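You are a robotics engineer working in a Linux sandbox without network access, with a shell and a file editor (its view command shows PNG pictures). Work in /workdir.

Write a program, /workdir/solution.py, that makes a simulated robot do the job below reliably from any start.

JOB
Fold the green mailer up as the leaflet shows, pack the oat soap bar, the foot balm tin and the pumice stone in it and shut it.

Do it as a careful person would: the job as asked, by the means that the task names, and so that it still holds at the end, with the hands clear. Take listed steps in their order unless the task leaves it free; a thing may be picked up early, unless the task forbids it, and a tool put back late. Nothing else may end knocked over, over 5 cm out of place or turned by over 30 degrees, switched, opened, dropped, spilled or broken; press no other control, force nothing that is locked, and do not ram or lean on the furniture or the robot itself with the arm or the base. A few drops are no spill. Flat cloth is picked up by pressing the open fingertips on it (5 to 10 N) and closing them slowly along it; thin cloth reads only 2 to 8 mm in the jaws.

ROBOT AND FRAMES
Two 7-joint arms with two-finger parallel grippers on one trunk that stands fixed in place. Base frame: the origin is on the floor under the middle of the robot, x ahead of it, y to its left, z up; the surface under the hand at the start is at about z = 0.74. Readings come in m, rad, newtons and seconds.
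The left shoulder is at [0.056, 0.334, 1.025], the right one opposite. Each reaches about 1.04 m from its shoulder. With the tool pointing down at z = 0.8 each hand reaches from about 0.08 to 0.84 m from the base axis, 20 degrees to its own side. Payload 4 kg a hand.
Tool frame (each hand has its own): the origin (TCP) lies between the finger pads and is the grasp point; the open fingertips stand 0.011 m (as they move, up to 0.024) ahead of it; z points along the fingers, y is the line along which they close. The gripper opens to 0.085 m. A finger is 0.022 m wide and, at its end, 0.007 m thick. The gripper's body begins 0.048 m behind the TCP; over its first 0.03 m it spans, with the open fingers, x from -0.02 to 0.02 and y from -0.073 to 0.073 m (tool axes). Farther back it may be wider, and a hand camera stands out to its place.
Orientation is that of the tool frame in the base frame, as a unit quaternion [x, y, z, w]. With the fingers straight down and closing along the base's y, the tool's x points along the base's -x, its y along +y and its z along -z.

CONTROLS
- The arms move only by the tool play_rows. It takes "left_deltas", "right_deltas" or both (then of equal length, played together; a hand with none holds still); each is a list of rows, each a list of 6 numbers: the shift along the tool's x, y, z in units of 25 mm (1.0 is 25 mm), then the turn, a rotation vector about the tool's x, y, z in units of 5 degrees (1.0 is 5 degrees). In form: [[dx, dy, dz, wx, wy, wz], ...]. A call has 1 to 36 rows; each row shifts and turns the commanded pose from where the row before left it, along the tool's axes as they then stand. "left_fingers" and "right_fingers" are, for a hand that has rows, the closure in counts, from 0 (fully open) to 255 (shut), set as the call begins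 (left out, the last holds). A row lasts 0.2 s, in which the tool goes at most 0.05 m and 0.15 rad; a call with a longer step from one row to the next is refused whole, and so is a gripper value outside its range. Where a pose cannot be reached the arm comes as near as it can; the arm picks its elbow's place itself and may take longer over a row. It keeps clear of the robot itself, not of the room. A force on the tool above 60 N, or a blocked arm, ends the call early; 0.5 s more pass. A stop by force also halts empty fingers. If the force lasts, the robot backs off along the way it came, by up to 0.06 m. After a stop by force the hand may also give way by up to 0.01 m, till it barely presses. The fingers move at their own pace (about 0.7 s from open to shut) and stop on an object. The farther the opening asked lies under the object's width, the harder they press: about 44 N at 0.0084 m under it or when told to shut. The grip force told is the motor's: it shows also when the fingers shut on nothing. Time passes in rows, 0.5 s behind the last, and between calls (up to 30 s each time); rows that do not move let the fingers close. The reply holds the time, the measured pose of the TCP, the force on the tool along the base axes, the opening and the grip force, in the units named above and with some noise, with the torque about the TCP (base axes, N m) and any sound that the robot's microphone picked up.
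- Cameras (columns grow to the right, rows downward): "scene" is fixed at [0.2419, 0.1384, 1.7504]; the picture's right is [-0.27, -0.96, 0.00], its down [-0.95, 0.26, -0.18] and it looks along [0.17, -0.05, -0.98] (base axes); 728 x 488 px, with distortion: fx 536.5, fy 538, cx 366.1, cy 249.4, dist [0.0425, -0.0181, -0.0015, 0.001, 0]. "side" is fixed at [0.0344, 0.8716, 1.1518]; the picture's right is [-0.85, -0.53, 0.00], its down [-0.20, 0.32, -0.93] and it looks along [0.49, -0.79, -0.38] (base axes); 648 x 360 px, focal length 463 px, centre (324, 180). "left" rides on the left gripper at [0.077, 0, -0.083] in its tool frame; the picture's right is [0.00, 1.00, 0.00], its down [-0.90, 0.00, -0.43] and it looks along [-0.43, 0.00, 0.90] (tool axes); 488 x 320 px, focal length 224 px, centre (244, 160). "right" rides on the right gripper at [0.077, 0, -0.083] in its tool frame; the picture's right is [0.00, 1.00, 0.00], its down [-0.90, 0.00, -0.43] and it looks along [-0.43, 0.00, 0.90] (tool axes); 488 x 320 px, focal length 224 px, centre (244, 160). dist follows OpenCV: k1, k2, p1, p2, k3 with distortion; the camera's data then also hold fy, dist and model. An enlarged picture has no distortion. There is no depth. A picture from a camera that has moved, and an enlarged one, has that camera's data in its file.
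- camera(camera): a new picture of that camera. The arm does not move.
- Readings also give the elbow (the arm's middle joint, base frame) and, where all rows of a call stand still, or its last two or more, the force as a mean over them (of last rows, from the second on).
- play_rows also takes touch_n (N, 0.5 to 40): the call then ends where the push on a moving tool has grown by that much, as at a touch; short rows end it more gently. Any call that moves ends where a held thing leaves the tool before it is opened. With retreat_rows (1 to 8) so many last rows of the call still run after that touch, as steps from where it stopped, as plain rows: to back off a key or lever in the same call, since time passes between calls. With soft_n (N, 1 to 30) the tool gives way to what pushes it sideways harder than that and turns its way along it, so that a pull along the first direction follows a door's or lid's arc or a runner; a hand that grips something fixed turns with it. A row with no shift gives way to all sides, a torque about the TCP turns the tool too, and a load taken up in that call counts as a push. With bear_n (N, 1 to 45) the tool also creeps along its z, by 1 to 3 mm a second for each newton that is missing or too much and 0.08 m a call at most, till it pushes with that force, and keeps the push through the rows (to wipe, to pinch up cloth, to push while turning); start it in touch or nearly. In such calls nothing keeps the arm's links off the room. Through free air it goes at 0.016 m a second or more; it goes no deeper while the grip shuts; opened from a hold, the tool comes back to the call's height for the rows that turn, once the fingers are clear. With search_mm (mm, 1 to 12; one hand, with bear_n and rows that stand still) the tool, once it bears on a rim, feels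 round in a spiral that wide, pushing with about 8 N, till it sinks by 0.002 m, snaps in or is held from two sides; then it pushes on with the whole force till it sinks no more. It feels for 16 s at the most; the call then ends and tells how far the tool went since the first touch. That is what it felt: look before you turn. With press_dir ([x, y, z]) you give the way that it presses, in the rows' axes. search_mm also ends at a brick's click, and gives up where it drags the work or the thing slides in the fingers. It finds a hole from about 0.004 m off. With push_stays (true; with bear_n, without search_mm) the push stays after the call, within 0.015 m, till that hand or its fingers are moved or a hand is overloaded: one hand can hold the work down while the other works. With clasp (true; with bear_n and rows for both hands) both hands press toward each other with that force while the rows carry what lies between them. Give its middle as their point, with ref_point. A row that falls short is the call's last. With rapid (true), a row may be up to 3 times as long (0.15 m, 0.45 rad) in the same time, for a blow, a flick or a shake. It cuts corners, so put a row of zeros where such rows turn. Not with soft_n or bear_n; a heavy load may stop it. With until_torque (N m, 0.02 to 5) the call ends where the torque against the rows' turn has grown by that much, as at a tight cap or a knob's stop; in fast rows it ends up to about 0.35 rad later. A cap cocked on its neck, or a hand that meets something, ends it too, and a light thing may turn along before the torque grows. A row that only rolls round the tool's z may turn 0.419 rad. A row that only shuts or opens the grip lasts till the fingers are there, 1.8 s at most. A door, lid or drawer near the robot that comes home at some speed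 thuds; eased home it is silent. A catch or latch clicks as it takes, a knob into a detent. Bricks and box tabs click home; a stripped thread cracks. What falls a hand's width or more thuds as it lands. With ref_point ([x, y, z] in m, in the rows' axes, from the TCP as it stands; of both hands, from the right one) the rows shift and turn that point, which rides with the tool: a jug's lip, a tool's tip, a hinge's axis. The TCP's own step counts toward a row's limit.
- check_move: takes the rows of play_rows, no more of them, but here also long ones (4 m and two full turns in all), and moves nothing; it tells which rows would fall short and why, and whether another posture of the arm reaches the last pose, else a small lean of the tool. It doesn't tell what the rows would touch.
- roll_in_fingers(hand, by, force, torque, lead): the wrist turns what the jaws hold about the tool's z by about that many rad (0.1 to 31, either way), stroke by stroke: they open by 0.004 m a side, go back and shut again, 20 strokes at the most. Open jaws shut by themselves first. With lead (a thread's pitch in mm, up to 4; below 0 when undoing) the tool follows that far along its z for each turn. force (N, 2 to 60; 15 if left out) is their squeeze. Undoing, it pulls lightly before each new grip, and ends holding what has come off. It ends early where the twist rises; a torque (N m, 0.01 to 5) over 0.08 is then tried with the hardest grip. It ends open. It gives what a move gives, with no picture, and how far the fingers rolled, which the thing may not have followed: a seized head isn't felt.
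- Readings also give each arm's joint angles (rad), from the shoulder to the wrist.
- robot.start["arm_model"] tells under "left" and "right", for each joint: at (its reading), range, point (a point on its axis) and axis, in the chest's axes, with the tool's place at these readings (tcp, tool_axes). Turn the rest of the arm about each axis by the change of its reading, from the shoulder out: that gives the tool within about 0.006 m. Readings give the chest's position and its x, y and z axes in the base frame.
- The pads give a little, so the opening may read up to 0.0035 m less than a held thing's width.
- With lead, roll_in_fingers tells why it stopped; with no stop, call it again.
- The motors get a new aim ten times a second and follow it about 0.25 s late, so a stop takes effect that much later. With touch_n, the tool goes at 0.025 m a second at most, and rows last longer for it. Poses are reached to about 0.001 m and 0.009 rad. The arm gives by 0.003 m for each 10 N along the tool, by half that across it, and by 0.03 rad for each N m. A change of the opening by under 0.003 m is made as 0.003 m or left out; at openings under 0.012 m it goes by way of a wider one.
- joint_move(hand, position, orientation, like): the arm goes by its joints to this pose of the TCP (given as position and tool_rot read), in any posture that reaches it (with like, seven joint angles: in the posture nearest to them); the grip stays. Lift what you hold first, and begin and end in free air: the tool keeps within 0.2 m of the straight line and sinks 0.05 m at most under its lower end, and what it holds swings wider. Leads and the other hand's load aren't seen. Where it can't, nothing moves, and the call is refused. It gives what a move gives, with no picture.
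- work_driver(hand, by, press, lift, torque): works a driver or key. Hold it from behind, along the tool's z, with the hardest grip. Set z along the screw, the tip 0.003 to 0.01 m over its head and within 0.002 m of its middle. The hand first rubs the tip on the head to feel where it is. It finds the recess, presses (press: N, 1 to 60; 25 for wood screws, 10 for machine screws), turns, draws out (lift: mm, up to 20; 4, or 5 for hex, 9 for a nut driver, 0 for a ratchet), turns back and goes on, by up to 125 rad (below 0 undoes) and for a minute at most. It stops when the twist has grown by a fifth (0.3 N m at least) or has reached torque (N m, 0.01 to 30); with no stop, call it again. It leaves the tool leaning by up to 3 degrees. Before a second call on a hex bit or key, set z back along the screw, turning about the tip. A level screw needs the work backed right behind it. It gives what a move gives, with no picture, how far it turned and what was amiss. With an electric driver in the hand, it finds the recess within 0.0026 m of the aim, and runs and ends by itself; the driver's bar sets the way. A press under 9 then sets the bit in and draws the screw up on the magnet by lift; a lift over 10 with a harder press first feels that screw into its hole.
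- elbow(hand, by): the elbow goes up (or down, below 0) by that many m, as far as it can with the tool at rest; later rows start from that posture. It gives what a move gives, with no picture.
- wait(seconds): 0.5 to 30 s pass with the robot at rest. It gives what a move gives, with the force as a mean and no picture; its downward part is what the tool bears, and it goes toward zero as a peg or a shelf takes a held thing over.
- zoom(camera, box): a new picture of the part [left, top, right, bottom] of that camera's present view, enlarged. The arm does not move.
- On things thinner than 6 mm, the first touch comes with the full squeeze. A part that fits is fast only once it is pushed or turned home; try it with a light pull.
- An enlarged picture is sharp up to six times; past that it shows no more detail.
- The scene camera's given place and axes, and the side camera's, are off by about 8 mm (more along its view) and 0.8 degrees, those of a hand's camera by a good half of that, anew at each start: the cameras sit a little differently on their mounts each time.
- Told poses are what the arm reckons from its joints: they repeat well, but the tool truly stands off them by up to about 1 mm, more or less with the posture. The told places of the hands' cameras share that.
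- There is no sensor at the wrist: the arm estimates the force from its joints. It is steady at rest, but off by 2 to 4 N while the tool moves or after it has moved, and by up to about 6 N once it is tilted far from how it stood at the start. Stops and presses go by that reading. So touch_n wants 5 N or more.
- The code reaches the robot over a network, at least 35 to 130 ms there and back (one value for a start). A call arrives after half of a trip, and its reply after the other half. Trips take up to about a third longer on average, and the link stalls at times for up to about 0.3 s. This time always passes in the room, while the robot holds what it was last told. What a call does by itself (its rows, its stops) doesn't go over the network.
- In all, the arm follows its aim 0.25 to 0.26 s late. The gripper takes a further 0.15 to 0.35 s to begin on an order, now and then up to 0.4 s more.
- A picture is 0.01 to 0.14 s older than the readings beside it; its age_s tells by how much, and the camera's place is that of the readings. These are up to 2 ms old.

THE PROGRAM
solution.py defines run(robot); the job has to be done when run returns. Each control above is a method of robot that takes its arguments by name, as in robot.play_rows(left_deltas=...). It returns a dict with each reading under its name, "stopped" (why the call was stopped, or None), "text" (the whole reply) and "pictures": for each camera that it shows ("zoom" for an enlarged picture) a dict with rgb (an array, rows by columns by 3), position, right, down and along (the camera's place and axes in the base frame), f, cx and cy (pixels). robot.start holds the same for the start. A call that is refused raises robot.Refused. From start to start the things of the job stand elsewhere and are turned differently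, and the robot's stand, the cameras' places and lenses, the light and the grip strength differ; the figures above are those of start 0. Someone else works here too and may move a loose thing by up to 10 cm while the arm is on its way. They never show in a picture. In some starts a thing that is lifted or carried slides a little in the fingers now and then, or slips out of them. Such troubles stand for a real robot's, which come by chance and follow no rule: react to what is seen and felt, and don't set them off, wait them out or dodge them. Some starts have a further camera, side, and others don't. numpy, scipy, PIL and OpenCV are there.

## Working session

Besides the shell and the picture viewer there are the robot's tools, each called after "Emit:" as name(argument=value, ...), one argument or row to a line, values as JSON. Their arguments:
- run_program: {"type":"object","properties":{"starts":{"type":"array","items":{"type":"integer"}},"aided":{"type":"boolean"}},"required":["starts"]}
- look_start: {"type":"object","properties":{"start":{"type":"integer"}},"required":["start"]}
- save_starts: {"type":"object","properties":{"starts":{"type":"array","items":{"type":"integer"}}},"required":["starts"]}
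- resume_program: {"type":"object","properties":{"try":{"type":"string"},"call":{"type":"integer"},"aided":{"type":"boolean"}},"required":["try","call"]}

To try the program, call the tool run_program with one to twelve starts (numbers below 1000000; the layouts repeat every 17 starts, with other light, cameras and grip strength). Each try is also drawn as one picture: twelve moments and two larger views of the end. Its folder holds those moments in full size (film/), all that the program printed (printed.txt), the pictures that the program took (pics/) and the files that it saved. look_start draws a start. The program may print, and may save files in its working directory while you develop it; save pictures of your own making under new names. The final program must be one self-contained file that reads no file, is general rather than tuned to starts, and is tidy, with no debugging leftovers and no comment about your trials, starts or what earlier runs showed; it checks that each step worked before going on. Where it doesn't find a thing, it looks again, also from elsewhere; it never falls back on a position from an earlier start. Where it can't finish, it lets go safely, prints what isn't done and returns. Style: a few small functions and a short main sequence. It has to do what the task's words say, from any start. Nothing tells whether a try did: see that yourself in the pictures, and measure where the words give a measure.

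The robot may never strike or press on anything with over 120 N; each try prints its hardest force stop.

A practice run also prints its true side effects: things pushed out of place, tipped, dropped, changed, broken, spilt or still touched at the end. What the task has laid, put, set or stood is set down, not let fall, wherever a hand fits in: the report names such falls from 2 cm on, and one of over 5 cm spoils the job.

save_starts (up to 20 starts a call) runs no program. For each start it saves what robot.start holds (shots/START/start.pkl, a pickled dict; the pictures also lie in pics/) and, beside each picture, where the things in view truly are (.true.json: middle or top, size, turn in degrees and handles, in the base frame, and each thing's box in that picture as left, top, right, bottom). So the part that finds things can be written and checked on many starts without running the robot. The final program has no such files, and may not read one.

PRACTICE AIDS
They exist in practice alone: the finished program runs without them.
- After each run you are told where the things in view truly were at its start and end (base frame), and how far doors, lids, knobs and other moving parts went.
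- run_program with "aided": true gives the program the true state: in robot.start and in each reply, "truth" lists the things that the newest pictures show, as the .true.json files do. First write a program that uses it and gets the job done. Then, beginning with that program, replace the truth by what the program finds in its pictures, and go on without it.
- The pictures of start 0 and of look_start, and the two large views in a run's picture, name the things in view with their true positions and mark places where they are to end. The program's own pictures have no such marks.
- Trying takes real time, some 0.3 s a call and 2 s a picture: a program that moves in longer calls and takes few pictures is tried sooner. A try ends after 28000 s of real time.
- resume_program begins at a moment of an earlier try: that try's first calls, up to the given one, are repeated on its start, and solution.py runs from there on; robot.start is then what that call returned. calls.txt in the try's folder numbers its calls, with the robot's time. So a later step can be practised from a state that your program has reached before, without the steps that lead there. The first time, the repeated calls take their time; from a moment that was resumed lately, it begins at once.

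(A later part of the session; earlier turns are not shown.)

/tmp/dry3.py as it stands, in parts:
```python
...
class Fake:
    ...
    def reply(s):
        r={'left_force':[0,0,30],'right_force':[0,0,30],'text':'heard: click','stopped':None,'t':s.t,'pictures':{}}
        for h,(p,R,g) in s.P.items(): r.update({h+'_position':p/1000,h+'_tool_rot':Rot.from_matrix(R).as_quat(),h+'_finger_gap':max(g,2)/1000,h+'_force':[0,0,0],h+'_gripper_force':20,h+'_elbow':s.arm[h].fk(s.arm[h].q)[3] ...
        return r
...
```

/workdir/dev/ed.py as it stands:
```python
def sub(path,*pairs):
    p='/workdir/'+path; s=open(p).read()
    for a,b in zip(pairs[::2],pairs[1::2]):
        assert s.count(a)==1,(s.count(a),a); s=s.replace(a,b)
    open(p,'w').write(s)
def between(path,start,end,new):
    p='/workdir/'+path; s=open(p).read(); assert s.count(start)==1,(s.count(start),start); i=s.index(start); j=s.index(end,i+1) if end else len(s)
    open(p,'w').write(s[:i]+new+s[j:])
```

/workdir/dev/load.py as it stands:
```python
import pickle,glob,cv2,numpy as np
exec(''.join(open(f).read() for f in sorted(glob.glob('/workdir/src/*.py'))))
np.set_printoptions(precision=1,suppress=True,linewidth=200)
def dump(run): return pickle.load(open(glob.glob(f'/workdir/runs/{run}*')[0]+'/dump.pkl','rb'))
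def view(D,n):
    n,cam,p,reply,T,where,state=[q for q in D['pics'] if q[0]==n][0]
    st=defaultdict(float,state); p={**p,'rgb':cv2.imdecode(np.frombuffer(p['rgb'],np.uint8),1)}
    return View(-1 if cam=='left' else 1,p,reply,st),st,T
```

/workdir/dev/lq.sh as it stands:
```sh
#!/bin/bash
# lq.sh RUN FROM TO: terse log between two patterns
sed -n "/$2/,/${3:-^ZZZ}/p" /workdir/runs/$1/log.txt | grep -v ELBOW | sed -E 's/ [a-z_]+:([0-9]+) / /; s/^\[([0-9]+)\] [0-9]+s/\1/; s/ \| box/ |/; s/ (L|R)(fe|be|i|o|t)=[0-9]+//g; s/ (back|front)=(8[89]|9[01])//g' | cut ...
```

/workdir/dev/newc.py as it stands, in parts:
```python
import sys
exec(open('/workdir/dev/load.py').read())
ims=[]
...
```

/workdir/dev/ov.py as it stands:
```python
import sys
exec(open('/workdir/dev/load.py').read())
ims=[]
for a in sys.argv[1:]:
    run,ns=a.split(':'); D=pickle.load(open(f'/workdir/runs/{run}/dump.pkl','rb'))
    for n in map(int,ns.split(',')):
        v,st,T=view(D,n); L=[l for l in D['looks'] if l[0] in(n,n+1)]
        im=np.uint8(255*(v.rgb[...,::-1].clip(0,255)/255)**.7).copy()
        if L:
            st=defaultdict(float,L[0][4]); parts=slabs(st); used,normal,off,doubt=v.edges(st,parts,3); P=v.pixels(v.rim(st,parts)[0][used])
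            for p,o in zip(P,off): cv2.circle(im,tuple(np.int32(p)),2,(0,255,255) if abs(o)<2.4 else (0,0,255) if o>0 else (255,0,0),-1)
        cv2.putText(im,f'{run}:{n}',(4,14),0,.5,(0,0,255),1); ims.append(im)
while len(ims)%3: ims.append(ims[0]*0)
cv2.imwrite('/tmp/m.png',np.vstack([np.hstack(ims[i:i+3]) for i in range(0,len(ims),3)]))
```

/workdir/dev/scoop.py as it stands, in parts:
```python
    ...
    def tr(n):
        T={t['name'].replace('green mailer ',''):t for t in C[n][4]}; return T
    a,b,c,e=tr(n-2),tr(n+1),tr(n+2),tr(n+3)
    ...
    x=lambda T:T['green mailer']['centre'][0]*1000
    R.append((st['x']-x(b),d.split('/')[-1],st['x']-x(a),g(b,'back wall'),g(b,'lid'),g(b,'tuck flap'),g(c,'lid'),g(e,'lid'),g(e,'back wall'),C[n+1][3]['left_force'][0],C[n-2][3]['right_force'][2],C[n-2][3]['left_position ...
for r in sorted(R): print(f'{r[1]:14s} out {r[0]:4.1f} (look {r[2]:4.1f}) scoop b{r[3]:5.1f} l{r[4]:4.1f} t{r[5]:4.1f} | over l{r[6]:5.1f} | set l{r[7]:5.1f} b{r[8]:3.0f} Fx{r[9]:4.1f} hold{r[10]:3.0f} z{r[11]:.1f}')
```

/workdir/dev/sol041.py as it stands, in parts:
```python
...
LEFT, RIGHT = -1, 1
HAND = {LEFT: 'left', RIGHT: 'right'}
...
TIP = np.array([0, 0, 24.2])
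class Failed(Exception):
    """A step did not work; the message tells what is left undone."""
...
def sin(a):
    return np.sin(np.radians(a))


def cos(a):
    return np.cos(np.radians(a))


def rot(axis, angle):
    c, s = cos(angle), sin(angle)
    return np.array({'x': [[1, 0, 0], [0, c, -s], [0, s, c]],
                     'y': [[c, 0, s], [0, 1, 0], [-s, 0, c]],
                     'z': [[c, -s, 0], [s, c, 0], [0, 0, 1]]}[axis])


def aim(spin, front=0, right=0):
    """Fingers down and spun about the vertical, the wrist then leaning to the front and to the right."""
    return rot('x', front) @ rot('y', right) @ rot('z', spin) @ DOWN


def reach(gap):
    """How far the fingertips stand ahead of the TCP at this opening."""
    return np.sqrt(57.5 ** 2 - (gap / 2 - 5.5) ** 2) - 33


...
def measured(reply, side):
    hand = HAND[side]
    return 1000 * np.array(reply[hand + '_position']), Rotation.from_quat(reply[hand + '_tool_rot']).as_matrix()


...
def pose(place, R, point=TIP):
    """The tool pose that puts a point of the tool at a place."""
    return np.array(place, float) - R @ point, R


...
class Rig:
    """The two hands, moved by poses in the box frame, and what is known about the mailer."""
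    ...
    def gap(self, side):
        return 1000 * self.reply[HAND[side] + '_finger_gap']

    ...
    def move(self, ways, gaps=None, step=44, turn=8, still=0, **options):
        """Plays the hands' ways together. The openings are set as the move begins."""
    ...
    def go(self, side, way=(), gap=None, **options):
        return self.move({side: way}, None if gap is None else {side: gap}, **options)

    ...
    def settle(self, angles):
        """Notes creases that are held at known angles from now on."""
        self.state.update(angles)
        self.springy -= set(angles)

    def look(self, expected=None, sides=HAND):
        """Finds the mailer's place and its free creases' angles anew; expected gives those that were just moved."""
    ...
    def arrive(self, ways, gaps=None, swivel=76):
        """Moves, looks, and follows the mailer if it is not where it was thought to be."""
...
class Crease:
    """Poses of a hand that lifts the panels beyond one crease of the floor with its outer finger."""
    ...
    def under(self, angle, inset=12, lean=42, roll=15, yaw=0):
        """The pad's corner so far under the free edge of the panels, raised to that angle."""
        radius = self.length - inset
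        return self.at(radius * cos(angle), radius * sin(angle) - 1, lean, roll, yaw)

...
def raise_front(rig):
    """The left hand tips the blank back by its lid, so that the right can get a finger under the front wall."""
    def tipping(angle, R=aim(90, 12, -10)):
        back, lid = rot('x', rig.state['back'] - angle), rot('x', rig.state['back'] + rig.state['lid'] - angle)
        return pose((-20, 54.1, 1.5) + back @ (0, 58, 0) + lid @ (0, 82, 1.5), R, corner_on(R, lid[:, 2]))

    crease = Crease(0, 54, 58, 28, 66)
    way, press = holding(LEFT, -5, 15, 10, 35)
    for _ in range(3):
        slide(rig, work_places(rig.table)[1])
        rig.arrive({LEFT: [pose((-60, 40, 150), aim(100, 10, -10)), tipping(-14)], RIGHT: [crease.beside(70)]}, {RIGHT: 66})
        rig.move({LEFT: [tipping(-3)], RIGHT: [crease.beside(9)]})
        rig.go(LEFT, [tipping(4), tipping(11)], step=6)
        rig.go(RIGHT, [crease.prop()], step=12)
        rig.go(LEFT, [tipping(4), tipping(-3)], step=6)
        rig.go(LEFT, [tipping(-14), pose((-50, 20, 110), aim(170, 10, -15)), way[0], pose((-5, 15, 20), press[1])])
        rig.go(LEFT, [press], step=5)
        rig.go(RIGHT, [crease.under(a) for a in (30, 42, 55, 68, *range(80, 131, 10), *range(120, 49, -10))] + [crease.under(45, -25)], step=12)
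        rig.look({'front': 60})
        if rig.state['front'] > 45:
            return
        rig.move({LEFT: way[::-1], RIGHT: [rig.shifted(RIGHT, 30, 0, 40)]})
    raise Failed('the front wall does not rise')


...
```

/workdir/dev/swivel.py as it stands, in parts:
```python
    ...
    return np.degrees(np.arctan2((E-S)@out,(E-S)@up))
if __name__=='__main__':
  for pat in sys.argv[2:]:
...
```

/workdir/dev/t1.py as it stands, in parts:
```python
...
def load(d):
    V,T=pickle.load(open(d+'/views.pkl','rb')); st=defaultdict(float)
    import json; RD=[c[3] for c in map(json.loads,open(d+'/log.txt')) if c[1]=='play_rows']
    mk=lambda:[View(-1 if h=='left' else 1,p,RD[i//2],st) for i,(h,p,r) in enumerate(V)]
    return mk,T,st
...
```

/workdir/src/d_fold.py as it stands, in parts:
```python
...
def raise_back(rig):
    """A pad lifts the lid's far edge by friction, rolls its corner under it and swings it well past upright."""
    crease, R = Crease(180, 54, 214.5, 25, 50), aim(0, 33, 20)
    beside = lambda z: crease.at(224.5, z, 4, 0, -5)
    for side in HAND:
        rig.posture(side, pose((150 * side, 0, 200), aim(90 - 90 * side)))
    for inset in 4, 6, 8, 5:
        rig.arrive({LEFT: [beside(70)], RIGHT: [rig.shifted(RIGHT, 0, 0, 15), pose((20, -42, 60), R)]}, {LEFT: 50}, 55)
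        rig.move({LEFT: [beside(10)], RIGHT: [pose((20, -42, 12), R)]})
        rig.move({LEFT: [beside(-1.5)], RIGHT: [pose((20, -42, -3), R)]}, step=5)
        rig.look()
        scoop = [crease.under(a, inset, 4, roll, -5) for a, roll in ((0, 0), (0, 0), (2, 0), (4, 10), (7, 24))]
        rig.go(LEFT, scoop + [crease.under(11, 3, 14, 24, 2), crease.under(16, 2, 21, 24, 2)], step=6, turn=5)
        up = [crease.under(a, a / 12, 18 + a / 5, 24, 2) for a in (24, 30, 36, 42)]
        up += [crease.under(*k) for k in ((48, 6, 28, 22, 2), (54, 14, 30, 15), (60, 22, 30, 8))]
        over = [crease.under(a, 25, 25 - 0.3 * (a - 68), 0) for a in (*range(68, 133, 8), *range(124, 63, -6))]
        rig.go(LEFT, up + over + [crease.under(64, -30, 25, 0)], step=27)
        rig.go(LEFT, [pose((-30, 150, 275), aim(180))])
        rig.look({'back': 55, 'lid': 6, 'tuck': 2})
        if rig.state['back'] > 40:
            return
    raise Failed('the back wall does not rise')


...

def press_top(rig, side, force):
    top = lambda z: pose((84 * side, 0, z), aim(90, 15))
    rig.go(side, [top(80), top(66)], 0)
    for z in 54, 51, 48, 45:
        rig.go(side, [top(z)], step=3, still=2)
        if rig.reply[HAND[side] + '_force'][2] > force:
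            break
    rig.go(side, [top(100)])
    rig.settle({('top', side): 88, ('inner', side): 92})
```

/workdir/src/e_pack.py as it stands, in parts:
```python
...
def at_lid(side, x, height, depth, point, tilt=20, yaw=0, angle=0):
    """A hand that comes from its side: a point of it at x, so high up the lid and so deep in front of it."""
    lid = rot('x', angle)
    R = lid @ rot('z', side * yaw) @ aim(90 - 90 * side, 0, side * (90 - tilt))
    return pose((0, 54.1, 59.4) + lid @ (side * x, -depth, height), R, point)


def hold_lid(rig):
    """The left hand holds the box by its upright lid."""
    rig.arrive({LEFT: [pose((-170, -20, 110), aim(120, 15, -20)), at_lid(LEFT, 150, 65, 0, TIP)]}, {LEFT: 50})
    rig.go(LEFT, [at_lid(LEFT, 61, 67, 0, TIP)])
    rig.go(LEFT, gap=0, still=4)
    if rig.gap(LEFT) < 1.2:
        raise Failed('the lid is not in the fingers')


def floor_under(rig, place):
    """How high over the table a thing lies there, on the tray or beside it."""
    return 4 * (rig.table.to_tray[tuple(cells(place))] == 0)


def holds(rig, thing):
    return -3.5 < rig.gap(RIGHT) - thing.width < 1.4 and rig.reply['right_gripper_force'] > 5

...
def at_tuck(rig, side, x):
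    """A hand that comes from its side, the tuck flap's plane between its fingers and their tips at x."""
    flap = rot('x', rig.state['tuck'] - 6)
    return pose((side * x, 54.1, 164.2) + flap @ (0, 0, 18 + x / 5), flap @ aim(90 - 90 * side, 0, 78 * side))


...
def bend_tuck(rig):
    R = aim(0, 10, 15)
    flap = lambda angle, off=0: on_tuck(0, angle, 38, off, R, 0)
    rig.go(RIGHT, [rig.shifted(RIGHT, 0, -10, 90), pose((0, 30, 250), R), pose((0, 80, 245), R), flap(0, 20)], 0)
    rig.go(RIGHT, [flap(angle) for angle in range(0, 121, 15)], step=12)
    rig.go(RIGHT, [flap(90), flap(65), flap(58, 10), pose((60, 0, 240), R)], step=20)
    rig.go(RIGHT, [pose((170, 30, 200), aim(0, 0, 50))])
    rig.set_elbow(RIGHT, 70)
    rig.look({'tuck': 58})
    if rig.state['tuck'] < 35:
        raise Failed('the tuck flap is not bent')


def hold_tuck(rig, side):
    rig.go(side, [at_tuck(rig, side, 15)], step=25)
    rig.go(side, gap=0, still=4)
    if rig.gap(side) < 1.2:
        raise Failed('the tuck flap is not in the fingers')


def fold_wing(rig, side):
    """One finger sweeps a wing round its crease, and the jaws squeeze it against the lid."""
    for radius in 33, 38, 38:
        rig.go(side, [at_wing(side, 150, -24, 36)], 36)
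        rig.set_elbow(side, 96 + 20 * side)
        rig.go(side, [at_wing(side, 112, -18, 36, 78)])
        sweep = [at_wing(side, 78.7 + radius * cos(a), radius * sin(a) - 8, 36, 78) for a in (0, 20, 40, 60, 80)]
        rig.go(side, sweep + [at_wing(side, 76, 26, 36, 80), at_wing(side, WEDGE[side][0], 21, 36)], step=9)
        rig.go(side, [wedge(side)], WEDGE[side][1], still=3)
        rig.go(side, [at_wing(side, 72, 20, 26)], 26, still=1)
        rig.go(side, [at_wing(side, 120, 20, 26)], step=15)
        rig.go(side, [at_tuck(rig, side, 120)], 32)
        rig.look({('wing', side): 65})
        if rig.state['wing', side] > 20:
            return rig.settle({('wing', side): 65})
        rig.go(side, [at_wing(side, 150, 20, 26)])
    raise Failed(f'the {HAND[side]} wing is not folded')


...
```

View /tmp/m.png

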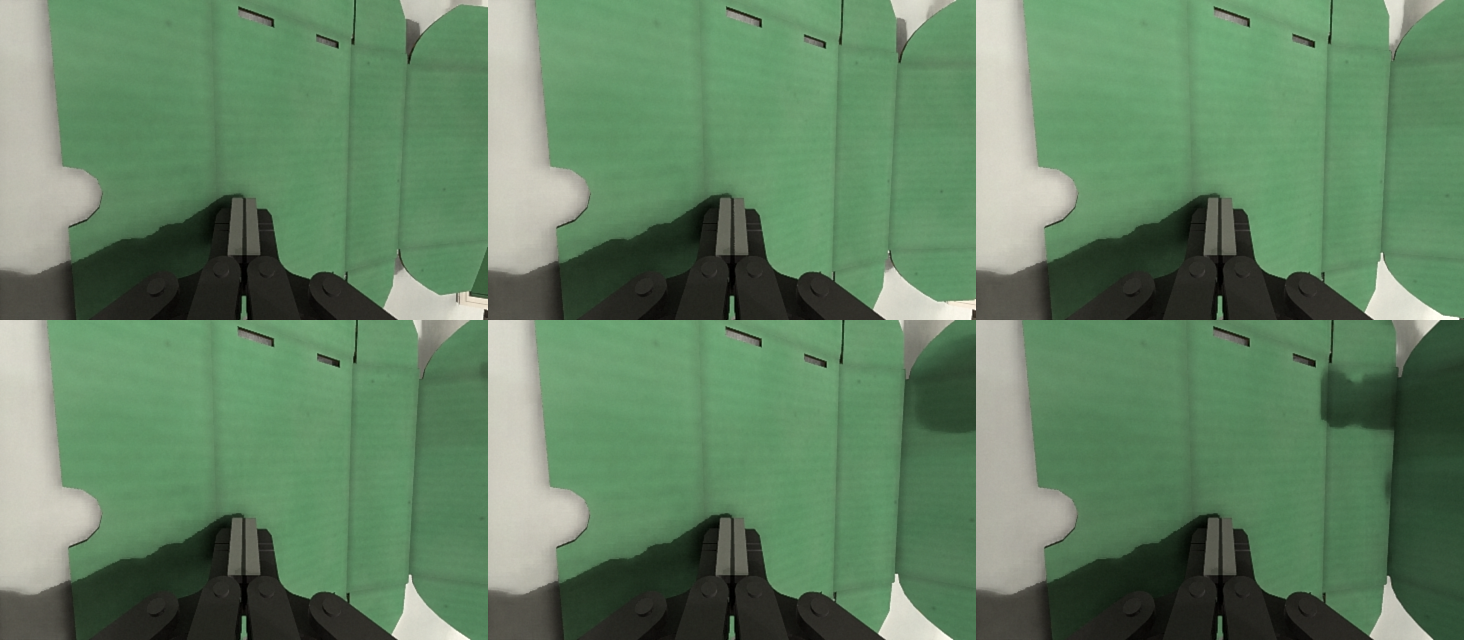

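```bash
cd /workdir; cat > dev/edge.py <<'E'
import sys
exec(open('/workdir/dev/load.py').read())
def show(run,a,b):
    D=dump(run); T={}
    pics={p[0]:p[4] for p in D['pics']}
    for n,name,k,r,tr in D['calls']:
        T.update({t['name'].replace('green mailer ',''):t for t in tr or []})
        if not a<=n<=b: continue
        yaw=T['green mailer']['yaw']; B=rot('z',yaw); th=sum(T[k]['now'] for k in('back wall','lid','tuck flap'))+T['front wall']['now']*0.9
        c=np.array(T['tuck flap']['centre'])*1000; along=B@np.array([0,cos(th),sin(th)]); nrm=B@np.array([0,-sin(th),cos(th)])
        p,R=measured(r,LEFT); g=r['left_finger_gap']*1000; o=''
        for up in -1.5,1.5:
            e=R.T@(c+25.85*along+up*nrm-p); d=R.T@B[:,0]
            for x in (-11,11): q=e+d*(x-e[0])/d[0]; o+=f' x{x:+d}:(in{q[1]+g/2:5.1f},up{reach(g)-q[2]:5.1f})'
            o+=' |'
        print(n,f"b{T['back wall']['now']:.0f} l{T['lid']['now']:.0f}",o,(B.T@r['left_force']).round())
if __name__=='__main__': show(sys.argv[1],int(sys.argv[2]),int(sys.argv[3]))
E
python3 dev/edge.py 044_start103 35 50; python3 dev/edge.py 042_start103 41 45;  python3 dev/edge.py 042_start105 53 57; grep -A8 '== raise_back' runs/039_start27/log.txt | tail -3 | cut -c1-60
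```

```text
35 b9 l8  x-11:(in -0.1,up  5.2) x+11:(in  0.4,up -4.6) | x-11:(in  1.8,up  7.8) x+11:(in  2.3,up -2.1) | [ 1.  3. -1.]
36 b12 l11  x-11:(in -0.1,up  5.6) x+11:(in  0.3,up -4.4) | x-11:(in  2.2,up  7.8) x+11:(in  2.5,up -2.3) | [ 0.  4. -0.]
38 b15 l16  x-11:(in  0.2,up  6.1) x+11:(in  0.6,up -4.0) | x-11:(in  2.8,up  7.7) x+11:(in  3.2,up -2.4) | [-0.  5.  1.]
40 b16 l22  x-11:(in -0.5,up  5.7) x+11:(in -0.0,up -4.4) | x-11:(in  2.3,up  6.9) x+11:(in  2.8,up -3.2) | [ 0.  4. -0.]
42 b18 l28  x-11:(in -1.1,up  6.2) x+11:(in -0.6,up -4.0) | x-11:(in  1.9,up  6.9) x+11:(in  2.3,up -3.2) | [-1.  3. -1.]
44 b20 l32  x-11:(in -0.3,up  7.4) x+11:(in  0.1,up -1.9) | x-11:(in  2.7,up  7.7) x+11:(in  3.1,up -1.6) | [1. 4. 1.]
46 b20 l41  x-11:(in  0.8,up  8.7) x+11:(in  0.6,up  2.8) | x-11:(in  3.8,up  8.3) x+11:(in  3.6,up  2.4) | [0. 4. 3.]
48 b20 l49  x-11:(in  1.7,up 10.8) x+11:(in  1.4,up  7.7) | x-11:(in  4.6,up  9.9) x+11:(in  4.3,up  6.9) | [1. 2. 3.]
50 b22 l56  x-11:(in  2.6,up  8.2) x+11:(in  2.3,up  8.2) | x-11:(in  5.5,up  7.2) x+11:(in  5.2,up  7.2) | [-0.  3.  0.]
41 b-0 l0  x-11:(in 13.6,up -1.6) x+11:(in 11.5,up -1.5) | x-11:(in 13.8,up  1.3) x+11:(in 11.8,up  1.5) | [-2.  0.  3.]
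44 b9 l8  x-11:(in -0.4,up  6.7) x+11:(in  0.3,up -3.5) | x-11:(in  1.5,up  9.2) x+11:(in  2.2,up -0.9) | [-0.  2. -0.]
45 b72 l13  x-11:(in  8.2,up 22.8) x+11:(in  7.7,up 23.0) | x-11:(in 11.0,up 21.8) x+11:(in 10.5,up 22.0) | [ 1. -1.  3.]
53 b-0 l-0  x-11:(in 11.4,up  0.0) x+11:(in  9.5,up  0.2) | x-11:(in 11.6,up  3.0) x+11:(in  9.8,up  3.2) | [ 1. -1.  4.]
56 b9 l8  x-11:(in  0.1,up  9.0) x+11:(in  0.6,up -1.0) | x-11:(in  2.0,up 11.5) x+11:(in  2.5,up  1.5) | [-2.  1.  1.]
57 b72 l13  x-11:(in  8.9,up 24.9) x+11:(in  8.7,up 25.0) | x-11:(in 11.7,up 23.9) x+11:(in 11.5,up 24.0) | [-2.  1.  1.]
   LOOK[39] err -0.8,1.4,0.2 q0.99 0.2s 
[40] 54s raise_back:716 |l [-36,254,11] F[0,0,1] g50/0 |r [2
[41] 56s raise_back:717 |l [-36,254,2] F[0,0,4] g50/0 |r [20
```

```bash
cd /workdir; cat > dev/x1.py <<'E'
def experiment(rig):
    crease = Crease(180, 54, 214.5, 25, 50)
    rig.goal = {side: measured(rig.reply, side) for side in HAND}
    p, R = rig.goal[LEFT]; q, S = crease.under(16, 2, 21, 24, 2)
    B = R @ S.T; yaw = np.degrees(np.arctan2(B[1, 0], B[0, 0])); o = p - rot('z', yaw) @ q
    rig.state.update(x=o[0], y=o[1], yaw=yaw); rig.robot.out.append(f'{o} {yaw}')
    up = [crease.under(a, 3.4 - a / 11, 18 + a / 5, 24, 2) for a in range(24, 55, 6)]
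    up += [crease.under(*k) for k in ((60, 0, 30, 22, 2), (66, 7, 30, 15), (72, 15, 28, 8), (80, 21, 22, 0))]
    for u in up:
        rig.go(LEFT, [u], step=27)
    over = [crease.under(a, 22, 25 - 0.3 * (a - 68), 0) for a in (*range(88, 137, 8), *range(124, 63, -6))]
    rig.go(LEFT, over + [crease.under(64, -30, 25, 0)], step=27)
    rig.go(LEFT, [pose((-30, 150, 275), aim(180))])
    rig.look({'back': 55, 'lid': 6, 'tuck': 2})
E
python3 dev/mk.py exp 042_start103 34 dev/x1.py
```

```text
042_start103 call 34
```

Emit:
resume_program(
  try="041_start103",
  call=44,
  aided=true,
)

```text
start 103: the program ran to its end; ended at 88 s after 14 calls; force stops 0; side effects: gift mailer is still touched; picture: runs/045_start103/film.png
truly, at the start (base frame, m): green mailer middle [0.368, 0.275, 0.741], turned -120.0 degrees; oat soap bar middle [0.339, -0.006, 0.755], turned -109.0 degrees; green mailer inside top [0.372, 0.273, 0.743], turned -120.0 degrees; foot balm tin middle [0.413, -0.032, 0.754], turned -109.0 degrees; pumice stone middle [0.486, -0.058, 0.755], turned -109.0 degrees; green mailer left inner wall middle [0.459, 0.432, 0.741], turned to 0.0 degrees (shut 90.0, open 0.0); green mailer left wall top middle [0.443, 0.405, 0.741], turned to 0.0 degrees (shut 90.0, open 0.0); green mailer left outer wall middle [0.427, 0.377, 0.741], turned to -0.0 degrees (shut 90.0, open 0.0); green mailer left back ear middle [0.493, 0.328, 0.741], turned to 0.0 degrees (shut 90.0, open 0.0); gift tray middle [0.413, -0.032, 0.746], turned -109.0 degrees; green mailer left front ear middle [0.352, 0.41, 0.741], turned to -0.0 degrees (shut 90.0, open 0.0); green mailer left lid wing middle [0.56, 0.277, 0.741], turned to 0.0 degrees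 (shut 90.0, open 0.0); green mailer right lid wing middle [0.462, 0.107, 0.741], turned to 0.0 degrees (shut 90.0, open 0.0); green mailer back wall middle [0.44, 0.233, 0.741], turned to -0.0 degrees (shut 90.0, open 0.0); green mailer front wall middle [0.297, 0.317, 0.741], turned to 0.0 degrees (shut 90.0, open 0.0); green mailer right back ear middle [0.384, 0.14, 0.741], turned to 0.0 degrees (shut 90.0, open 0.0)
truly, at the end (base frame, m): green mailer middle [0.408, 0.303, 0.741], turned -89.0 degrees; oat soap bar middle [0.342, -0.006, 0.755], turned -110.0 degrees; green mailer inside top [0.412, 0.303, 0.743], turned -89.0 degrees; foot balm tin middle [0.416, -0.033, 0.754], turned -110.0 degrees; pumice stone middle [0.489, -0.06, 0.755], turned -110.0 degrees; green mailer front wall middle [0.325, 0.3, 0.742], turned to 1.4 degrees (shut 90.0, open 0.0); green mailer right front ear middle [0.329, 0.192, 0.742], turned to 0.0 degrees (shut 90.0, open 0.0); green mailer right outer wall middle [0.411, 0.185, 0.742], turned to 0.4 degrees (shut 90.0, open 0.0); green mailer back wall middle [0.479, 0.304, 0.765], turned to 54.2 degrees (shut 90.0, open 0.0); green mailer right wall top middle [0.412, 0.153, 0.742], turned to 0.2 degrees (shut 90.0, open 0.0); green mailer tuck flap middle [0.558, 0.306, 0.903], turned to 1.5 degrees (shut 90.0, open 0.0); green mailer left front ear middle [0.324, 0.409, 0.742], turned to 0.0 degrees (shut 90.0, open 0.0); green mailer right back ear middle [0.481, 0.196, 0.764], turned to 0.0 degrees (shut 90.0, open 0.0); green mailer left outer wall middle [0.405, 0.42, 0.742], turned to 0.4 degrees (shut 90.0, open 0.0); green mailer right inner wall middle [0.413, 0.121, 0.742], turned to -0.0 degrees (shut 90.0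, open 0.0); green mailer lid middle [0.521, 0.305, 0.835], turned to 6.9 degrees (shut 90.0, open 0.0)
truly, parts that move: green mailer left inner wall turns from 90 (shut) to 0 (open) degrees: 0 at the start, 0 to 0 on the way, 0 at the end; green mailer left wall top turns from 90 (shut) to 0 (open) degrees: 0 at the start, 0 to 0 on the way, 0 at the end; green mailer left outer wall turns from 90 (shut) to 0 (open) degrees: -0 at the start, -0 to 0.4 on the way, 0.4 at the end; green mailer left back ear turns from 90 (shut) to 0 (open) degrees: 0 at the start, 0 to 0 on the way, 0 at the end; green mailer left front ear turns from 90 (shut) to 0 (open) degrees: -0 at the start, -0 to -0 on the way, 0 at the end; green mailer left lid wing turns from 90 (shut) to 0 (open) degrees: 0 at the start, 0 to 0 on the way, 0 at the end; green mailer right lid wing turns from 90 (shut) to 0 (open) degrees: 0 at the start, 0 to 0 on the way, 0 at the end; green mailer back wall turns from 90 (shut) to 0 (open) degrees: -0 at the start, -0 to 66 on the way, 54.2 at the end
DONE
```

```bash
cd /workdir; tail -5 runs/045_start103/log.txt | cut -c1-200;  python3 dev/edge.py 045_start103 35 44 | sed -E 's/\| x-11.*\|/|/'
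```

```text
[44] 80s experiment:1336 |l [-34,64,198] F[1,2,1] g50/1 | box 408,302,-89 back=66 front=1 lid=17 tuck=4
[45] 86s experiment:1338 |l [-34,138,229] F[-2,0,1] g50/0 | box 408,303,-89 back=54 front=1 lid=7 tuck=2
[46] 87s experiment:1339 |l [-32,149,277] F[0,-2,-2] g50/0 | box 408,303,-89 back=54 front=1 lid=7 tuck=2
   LOOK[48] err -0.8,-0.2,0.4 q0.94 0.3s back=54/54 lid=6/7 tuck=2/2
DONE
35 b12 l12  x-11:(in -0.1,up  5.3) x+11:(in  0.3,up -4.7) | [1. 4. 0.]
36 b15 l14  x-11:(in  0.4,up  5.7) x+11:(in  0.9,up -4.3) | [ 1.  5. -0.]
37 b18 l17  x-11:(in -0.6,up  5.8) x+11:(in -0.2,up -4.2) | [ 1.  4. -0.]
38 b23 l19  x-11:(in -0.3,up  5.9) x+11:(in  0.1,up -4.2) | [ 1.  2. -1.]
39 b29 l19  x-11:(in -0.7,up  5.9) x+11:(in -0.3,up -4.2) | [-2.  3.  1.]
40 b35 l19  x-11:(in -1.1,up  7.4) x+11:(in -0.6,up -2.8) | [-2.  3.  1.]
41 b42 l19  x-11:(in  0.9,up  8.4) x+11:(in  1.4,up -0.8) | [2. 3. 2.]
42 b50 l18  x-11:(in  2.5,up 10.1) x+11:(in  2.2,up  4.4) | [-0.  4.  4.]
43 b57 l18  x-11:(in  5.2,up 16.7) x+11:(in  4.9,up 13.7) | [-1.  1.  4.]
44 b66 l17  x-11:(in  6.8,up 19.7) x+11:(in  6.5,up 19.7) | [1. 2. 1.]
```

```bash
cd /workdir; cat > /tmp/rl.py <<'E'
import sys
exec(open('/workdir/dev/load.py').read())
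from types import SimpleNamespace as NS
_fit=fit
def fit(*a,**k):
    st,q=_fit(*a,**k); st['share']=q; return st,q
E=defaultdict(list)
for d in sorted(sum((glob.glob(f'/workdir/runs/{a}*') for a in sys.argv[1:]),[])):
    D=pickle.load(open(d+'/dump.pkl','rb')); M=D['marks']
    if 'pack' not in M: continue
    lid=M['raise_front']['state']['lid']
    for n,(b,sp),exp,sides,old in D['looks']:
        if not M['raise_front']['n']<n<=M['pack']['n']: continue
        step=[k for k,m in M.items() if m['n']<n][-1]
        V=[view(D,n-1),view(D,n)]; T=V[1][2].get('green mailer')
        rig=NS(state=defaultdict(float,{**b,'lid':.85*lid,'tuck':1}),springy=set(sp)-{'lid','tuck'},views=lambda s:[v[0] for v in V])
        try: Rig.look(rig,exp)
        except Failed: print(d,n,'FAIL'); continue
        err=lambda st:[np.hypot(st['x']-T['centre'][0]*1000,st['y']-T['centre'][1]*1000),abs(st['yaw']-T['yaw']),st['share'],abs(st['back']-V[1][2]['back wall']['now'])]
        E[step].append(err(old)+err(rig.state))
for k,e in E.items(): e=np.array(e); print(f'{k:16s}',len(e),'old',e.mean(0)[:4].round(2).tolist(),'new',e.mean(0)[4:].round(2).tolist(),'max',e.max(0)[[0,4]].round(1).tolist(),'minq',e.min(0)[[2,6]].round(2).tolist())
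E
time python3 /tmp/rl.py 039 040 042; for d in runs/03[789]* runs/04[02]*; do sed -n '/== fold_wings/,/== tuck_in/p' $d/log.txt | grep LOOK | head -2 | grep -oE ' (lid|tuck)=[-0-9/]*' | tr -d '\n'; echo -n ';'; done
```

```text
raise_front      62 old [1.3, 0.26, 0.99, 1.68] new [1.27, 0.26, 0.99, 1.51] max [5.0, 5.6] minq [0.93, 0.93]
fold_right_ears  42 old [0.77, 0.31, 0.91, 0.76] new [0.76, 0.31, 0.9, 0.76] max [1.8, 1.7] minq [0.78, 0.75]
fold_left_ears   42 old [0.95, 0.37, 0.94, 1.63] new [0.93, 0.38, 0.94, 1.78] max [2.2, 2.2] minq [0.85, 0.86]
stand_walls      28 old [0.88, 0.27, 0.98, 1.31] new [0.85, 0.27, 0.97, 0.63] max [1.8, 1.9] minq [0.95, 0.94]
roll_left_wall   28 old [1.15, 0.34, 0.93, 1.02] new [1.3, 0.34, 0.93, 0.46] max [2.0, 2.6] minq [0.81, 0.82]
roll_right_wall  28 old [1.01, 0.32, 0.96, 0.49] new [1.0, 0.31, 0.96, 0.48] max [2.4, 2.6] minq [0.9, 0.91]
finish_box       14 old [0.81, 0.22, 0.94, 3.8] new [0.81, 0.21, 0.91, 3.8] max [1.7, 1.8] minq [0.8, 0.81]
hold_lid         21 old [1.16, 0.27, 0.94, 3.61] new [1.15, 0.3, 0.91, 3.61] max [4.0, 4.0] minq [0.77, 0.68]
 lid=1/-0 tuck=57/56 lid=1/0 tuck=49/49; lid=1/1 tuck=58/57; lid=0/0 tuck=57/56 lid=-0/0 tuck=55/50; lid=0/1 tuck=57/56; lid=-0/1 tuck=57/57 lid=-1/1 tuck=56/51; lid=0/0 tuck=57/55 lid=0/1 tuck=53/49; lid=2/0 tuck=55/55 lid=0/1 tuck=52/47; lid=1/1 tuck=54/55; lid=1/0 tuck=56/56 lid=2/2 tuck=50/48; lid=1/1 tuck=54/55 lid=-0/1 tuck=52/47; lid=2/0 tuck=60/59 lid=0/0 tuck=55/52; lid=1/0 tuck=57/57 lid=4/1 tuck=53/49;; lid=2/2 tuck=57/56 lid=4/2 tuck=57/48; lid=2/1 tuck=56/56 lid=1/2 tuck=56/49; lid=1/0 tuck=55/55 lid=1/1 tuck=55/48; lid=6/7 tuck=56/56 lid=7/5 tuck=53/44; lid=3/4 tuck=56/55 lid=4/3 tuck=53/47; lid=0/0 tuck=59/58 lid=0/1 tuck=59/52; lid=2/3 tuck=60/58 lid=7/4 tuck=56/50;;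 lid=0/0 tuck=59/58 lid=2/2 tuck=59/51; lid=5/6 tuck=57/57 lid=8/5 tuck=56/45;;; lid=6/7 tuck=56/55 lid=7/5 tuck=51/44;;
real	1m20.776s
user	0m56.827s
sys	0m0.426s
```

```bash
cd /workdir; cat > /tmp/e.py <<'E'
import sys; sys.path.insert(0,'/workdir/dev')
from ed import *
sub('src/d_fold.py',
"""RIGHT: [pose((20, -42, -3), R)]}, step=5)
        rig.look()
""","""RIGHT: [pose((20, -42, -3), R)]}, step=5)
        rig.look(dict.fromkeys(rig.springy, 0))
""",
"""        up = [crease.under(a, a / 12, 18 + a / 5, 24, 2) for a in (24, 30, 36, 42)]
        up += [crease.under(*k) for k in ((48, 6, 28, 22, 2), (54, 14, 30, 15), (60, 22, 30, 8))]
        over = [crease.under(a, 25, 25 - 0.3 * (a - 68), 0) for a in (*range(68, 133, 8), *range(124, 63, -6))]
""","""        up = [crease.under(a, 3.4 - a / 11, 18 + a / 5, 24, 2) for a in range(24, 55, 6)]
        up += [crease.under(*k) for k in ((60, 0, 30, 22, 2), (66, 7, 30, 15), (72, 15, 28, 8), (78, 21, 24, 0))]
        over = [crease.under(a, 23, 25 - 0.3 * (a - 68), 0) for a in (*range(84, 133, 8), *range(124, 63, -6))]
""",
"""        if rig.state['back'] > 40:
            return
""","""        if rig.state['back'] > 40:
            return rig.settle({'lid': 0.85 * rig.state['lid'], 'tuck': 1})
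""",
"""def press_top(rig, side, force):
    top = lambda z: pose((84 * side, 0, z), aim(90, 15))
    rig.go(side, [top(80), top(66)], 0)
    for z in 54, 51, 48, 45:
        rig.go(side, [top(z)], step=3, still=2)
        if rig.reply[HAND[side] + '_force'][2] > force:
            break
    rig.go(side, [top(100)])
""","""def over_wall(side, z):
    return pose((84 * side, 0, z), aim(90, 15))


def press_top(rig, side, force):
    rig.go(side, [over_wall(side, 80), over_wall(side, 66)], 0)
    for z in 54, 51, 48, 45:
        rig.go(side, [over_wall(side, z)], step=3, still=2)
        if rig.reply[HAND[side] + '_force'][2] > force:
            break
    rig.go(side, [over_wall(side, 100)])
""")
between('src/e_pack.py','def hold_lid(rig):','def floor_under(','''def hold_lid(rig):
    """The left hand takes the box by its lid and bends that upright, while the right one holds the box down."""
    lean = rig.state['lid']
    grip = lambda x, angle: at_lid(LEFT, x, 67, 0, TIP, angle=angle)
    for _ in range(3):
        rig.arrive({LEFT: [pose((-170, -20, 110), aim(120, 15, -20)), grip(150, lean)]}, {LEFT: 50})
        rig.move({LEFT: [grip(61, lean)], RIGHT: [over_wall(RIGHT, 68)]})
        rig.move({RIGHT: [over_wall(RIGHT, 61)]}, {LEFT: 0}, step=4, still=3)
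        if rig.gap(LEFT) > 1.2:
            rig.go(LEFT, [grip(61, angle) for angle in (0, -0.8 * lean, -1.6 * lean, -1.6 * lean, -0.8 * lean, 0)])
            return rig.settle({'lid': 0})
        rig.move({LEFT: [grip(150, lean)], RIGHT: [over_wall(RIGHT, 100)]})
    raise Failed('the lid is not in the fingers')


''')
sub('src/e_pack.py',
"""    flap = rot('x', rig.state['tuck'] - 6)
    return pose((side * x, 54.1, 164.2) + flap @ (0, 0, 18 + x / 5), flap @ aim(90 - 90 * side, 0, 78 * side))
""","""    lid, flap = rot('x', rig.state['lid']), rot('x', rig.state['lid'] + rig.state['tuck'] - 6)
    return pose((side * x, 54.1, 59.4) + 104.8 * lid[:, 2] + (18 + x / 5) * flap[:, 2], flap @ aim(90 - 90 * side, 0, 78 * side))
""",
"rig.look({'tuck': 58})","rig.look({'lid': 0, 'tuck': 58})")
between('src/e_pack.py','def hold_tuck(rig, side):','def fold_wing(','''def hold_tuck(rig, side):
    for _ in range(3):
        rig.go(side, [at_tuck(rig, side, 100), at_tuck(rig, side, 15)], step=25)
        rig.go(side, gap=0, still=4)
        if rig.gap(side) > 1.2:
            return
        rig.go(side, [at_tuck(rig, side, 130)])
        rig.arrive({side: [at_tuck(rig, side, 130)]}, {side: 32}, 96 + 20 * side)
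    raise Failed('the tuck flap is not in the fingers')


''')
E
python3 /tmp/e.py; cat > dev/x1.py <<'E'
def experiment(rig):
    rig.settle({'lid': 8.5, 'tuck': 1})
E
python3 dev/mk.py exp 042_start105 200 dev/x1.py hold_lid shut_lid
```

```text
042_start105 call 200
```

Emit:
resume_program(
  try="042_start105",
  call=200,
  aided=true,
)

```text
start 105: the program ran to its end; ended at 489 s after 145 calls; force stops 0; side effects: none; picture: runs/046_start105/film.png
truly, at the start (base frame, m): green mailer middle [0.559, 0.158, 0.741], turned -29.0 degrees; oat soap bar middle [0.543, -0.148, 0.755], turned -120.0 degrees; green mailer inside top [0.561, 0.161, 0.743], turned -29.0 degrees; foot balm tin middle [0.61, -0.187, 0.754], turned -120.0 degrees; pumice stone middle [0.678, -0.226, 0.755], turned -120.0 degrees; green mailer left outer wall middle [0.456, 0.215, 0.741], turned to -0.0 degrees (shut 90.0, open 0.0); green mailer front wall middle [0.519, 0.085, 0.741], turned to 0.0 degrees (shut 90.0, open 0.0); green mailer left front ear middle [0.425, 0.139, 0.741], turned to -0.0 degrees (shut 90.0, open 0.0); green mailer left wall top middle [0.428, 0.23, 0.741], turned to -0.0 degrees (shut 90.0, open 0.0); green mailer back wall middle [0.6, 0.231, 0.741], turned to -0.0 degrees (shut 90.0, open 0.0); green mailer left back ear middle [0.504, 0.282, 0.741], turned to 0.0 degrees (shut 90.0, open 0.0); green mailer left inner wall middle [0.4, 0.246, 0.741], turned to 0.0 degrees (shut 90.0, open 0.0); green mailer right outer wall middle [0.662, 0.101, 0.741], turned to -0.0 degrees (shut 90.0, open 0.0); green mailer left lid wing middle [0.553, 0.35, 0.741], turned to 0.0 degrees (shut 90.0, open 0.0); gift tray middle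 [0.61, -0.187, 0.746], turned -120.0 degrees; green mailer lid middle [0.639, 0.302, 0.741], turned to -0.0 degrees (shut 90.0, open 0.0)
truly, at the end (base frame, m): green mailer middle [0.509, 0.205, 0.741], turned -79.0 degrees; oat soap bar middle [0.525, 0.153, 0.754], turned 13.0 degrees; green mailer inside top [0.513, 0.206, 0.743], turned -79.0 degrees; foot balm tin middle [0.491, 0.201, 0.754], turned -112.0 degrees; pumice stone middle [0.506, 0.25, 0.754], turned 12.0 degrees; green mailer tuck flap middle [0.46, 0.196, 0.804], turned to 101.7 degrees (shut 90.0, open 0.0); green mailer lid middle [0.512, 0.206, 0.814], turned to 72.6 degrees (shut 90.0, open 0.0); green mailer right wall top middle [0.525, 0.121, 0.8], turned to 80.7 degrees (shut 90.0, open 0.0); green mailer right lid wing middle [0.52, 0.128, 0.794], turned to 88.5 degrees (shut 90.0, open 0.0); green mailer left wall top middle [0.493, 0.289, 0.8], turned to 86.8 degrees (shut 90.0, open 0.0); green mailer front wall middle [0.456, 0.195, 0.77], turned to 89.2 degrees (shut 90.0, open 0.0); green mailer left outer wall middle [0.492, 0.292, 0.771], turned to 89.5 degrees (shut 90.0, open 0.0); green mailer left lid wing middle [0.491, 0.28, 0.794], turned to 91.2 degrees (shut 90.0, open 0.0); green mailer left front ear middle [0.463, 0.283, 0.769], turned to 89.5 degrees (shut 90.0, open 0.0); green mailer right front ear middle [0.495, 0.116, 0.769], turned to 89.5 degrees (shut 90.0, open 0.0); green mailer left inner wall middle [0.493, 0.285, 0.771], turned to 92.5 degrees (shut 90.0, open 0.0)
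truly, parts that move: green mailer left outer wall turns from 90 (shut) to 0 (open) degrees: -0 at the start, -0 to 90.4 on the way, 89.5 at the end; green mailer front wall turns from 90 (shut) to 0 (open) degrees: 0 at the start, 0 to 89.5 on the way, 89.2 at the end; green mailer left front ear turns from 90 (shut) to 0 (open) degrees: -0 at the start, -0 to 165.2 on the way, 89.5 at the end; green mailer left wall top turns from 90 (shut) to 0 (open) degrees: -0 at the start, -0 to 88.1 on the way, 86.8 at the end; green mailer back wall turns from 90 (shut) to 0 (open) degrees: -0 at the start, -0 to 91.3 on the way, 90.9 at the end; green mailer left back ear turns from 90 (shut) to 0 (open) degrees: 0 at the start, 0 to 168.7 on the way, 89.5 at the end; green mailer left inner wall turns from 90 (shut) to 0 (open) degrees: 0 at the start, 0 to 109.7 on the way, 92.5 at the end; green mailer right outer wall turns from 90 (shut) to 0 (open) degrees: -0 at the start, -0 to 90.5 on the way, 89.6 at the end
FAILED in shut_lid at call 345: the lid does not stay shut with its flap inside
```

```bash
cd /workdir; W=150 dev/lq.sh 046_start105 '== hold_lid' 'FIND' | head -14; W=150 dev/lq.sh 046_start105 '== bend_tuck' '== tuck_in' | head -22; python3 dev/sum.py 046
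```

```text
== hold_lid
201 |l [-153,44,127] F[1,1,1] g50/0 | 520,209,-89 lid=9 tuck=1
   LOOK[204] err 1.1,0.4,-0.1 q0.98 0.2s 
205 |l [-63,43,127] F[-1,3,1] g50/0 |r [84,0,68] F[1,0,1] g0/17 | 520,209,-89 lid=9 tuck=1
206 |l [-61,44,126] F[1,2,0] g3/17 |r [84,0,63] F[0,1,3] g0/12 | 519,209,-89 lid=9 tuck=1
207 |l [-61,54,127] F[0,1,2] g3/17 | 520,209,-89 tuck=1
== pack
208 |r [84,-6,97] F[1,-1,2] g0/17 | 520,209,-89 tuck=1
209 |r [-30,10,125] F[2,-1,0] g0/16 | 520,209,-89 tuck=1
   LOOK[211] err 3.1,2.4,0.3 q0.70 0.2s 
212 |r [424,84,179] F[-2,0,-1] g85/0 | 520,209,-89 tuck=-1
   FIND[214] oat soap bar [ 542. -149.   60.] true [ 543. -148.  755.] -120.0 tilt0
== bend_tuck
270 |r [2,83,203] F[-1,-1,1] g0/18 | 521,208,-89 tuck=-1
271 |r [-10,13,152] F[0,1,4] g0/17 | 518,211,-91 Lw=2 tuck=113
272 |r [61,0,240] F[1,-1,-1] g0/17 | 520,209,-89 tuck=57
273 |r [169,29,200] F[2,0,-4] g0/17 | 520,209,-89 tuck=57
   LOOK[276] err 2.2,1.3,0.6 q1.00 0.3s lid=1/-0 tuck=54/57
== fold_wings
277 |l [-63,54,127] F[0,0,1] g32/0 | 520,209,-89 tuck=57
278 |l [-121,20,192] F[0,3,1] g32/0 | 520,209,-89 tuck=57
   LOOK[280] err 1.9,2.3,0.2 q0.97 0.2s lid=1/-0 tuck=55/57
281 |l [-15,35,177] F[1,3,1] g32/0 | 520,209,-89 tuck=57
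282 |l [-14,36,178] F[2,2,2] g3/18 | 520,209,-89 tuck=51
283 |r [150,96,133] F[4,1,-4] g36/0 | 520,209,-89 tuck=51
285 |r [113,90,127] F[3,-1,-1] g36/0 | 520,209,-89 tuck=51
286 |r [65,50,133] F[6,-2,-4] g36/1 | 521,210,-89 lid=-1 Rw=113 tuck=52
287 |r [67,48,133] F[7,-2,-3] g16/0 | 522,209,-88 Rw=123 tuck=51
    > stopped in row 4 (right hand): the held thing left the tool; the commanded pose is now the measured one
288 |r [67,48,133] F[6,-2,-2] g16/2 | 523,210,-88 Rw=120 tuck=51
289 |r [74,48,133] F[4,2,-3] g26/0 | 522,210,-89 Rw=97 tuck=50
290 |r [122,48,133] F[4,-1,-3] g26/0 | 522,210,-88 Rw=65 tuck=50
291 |r [122,21,192] F[4,1,-3] g32/0 | 522,210,-88 Rw=65 tuck=50
   LOOK[293] err 5.5,2.2,-1.9 q0.72 0.2s Rw=46/65 lid=5/0 tuck=52/50
046_start105 expe0/0 hl4/3 pack47/4 bt4/4 fw29/9 ti9/8 sl12/6 | FAILED in shut_lid at call 345: the lid does not stay shut with its flap inside
     [211] err 3.1,2.4,0.3 q0.70 0.2s; [232] err 5.1,4.4,0.1 q0.61 0.1s; [234]pumice:-1,-3,0; [252] err 3.5,1.2,0.2 q0.70 0.1s; [254]foot:0,-3,0; [269] err 3.7,2.8,0.7 q0.72 1.9s; [287]left-tool; [293] err 5.5,2.2,-1.9 q0.72 0.2s; [306] err 0.7,4.1,-0.1 q0.76 0.3s; [321] err 3.3,0.6,-0.1 q0.94 0.2s; [327] err 3.4,0.7,0.7 q0.90 0.3s; [331]stopped in row 6 (right hand): the force on the tool c; [336]stopped in row 15 (right hand): the force on the tool ; [341]stopped in row 13 (right hand): the force on the tool 
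```

```bash
cd /workdir; python3 dev/ov.py 046_start105:210,211,232,292,293,306; grep -h NEW runs/046_start105/log.txt; for d in runs/04[02]*; do sed -n '/== pack/,/== bend/p' $d/log.txt | grep LOOK | awk '{printf "%s %s; ",$3,$4}' | cut -c1-150; echo; done
```

```text
   NEW[232] [53.7  9.7] oat [52, 8, 15]y90t0
   NEW[252] [-42.8   9.9] oat [54, 9, 15]y92t0 pumi[-45, 8, 14]y90t0
   NEW[269] [  1.1 -16.8] oat [54, 7, 15]y93t0 pumi[-44, 5, 14]y92t0 foot[2, -17, 14]y147t0
2.4,1.7,-0.1 q0.80; 1.5,2.0,0.5 q0.87; 0.9,1.3,-0.5 q0.81; 0.9,1.0,0.5 q0.86; 1.0,1.1,-0.5 q0.88; 1.4,1.6,-0.4 q0.79; 0.8,2.2,-0.4 q0.81; 0.7,2.2,-0.3


-1.2,1.6,-0.2 q0.80; -0.8,1.2,-0.3 q0.83; -0.7,1.7,-0.2 q0.84; -0.8,1.9,-0.3 q0.82; -0.4,1.9,-0.3 q0.85; -0.7,2.0,-0.3 q0.89; -0.5,2.1,-0.0 q0.84; 

2.7,1.7,1.0 q0.52; 0.7,0.9,-0.2 q0.98; 1.3,1.6,-0.1 q0.95; 1.8,1.2,0.1 q0.84; 1.9,1.0,-0.0 q0.97; 1.1,1.1,-0.1 q0.97; 1.3,1.4,-0.0 q0.95; 0.6,0.8,0.2 

1.0,1.8,0.3 q0.82; 0.9,1.9,0.1 q0.80; 0.8,1.7,0.2 q0.74; 0.5,1.9,0.3 q0.88; 

-1.1,0.9,-0.3 q0.81; -0.8,1.1,-0.4 q0.71; 

1.6,1.9,-0.4 q0.56; 0.4,1.8,0.2 q0.75; -1.5,1.6,-0.5 q0.61; -2.4,1.2,-0.4 q0.66; 

0.9,8.3,-0.0 q0.95; 
```

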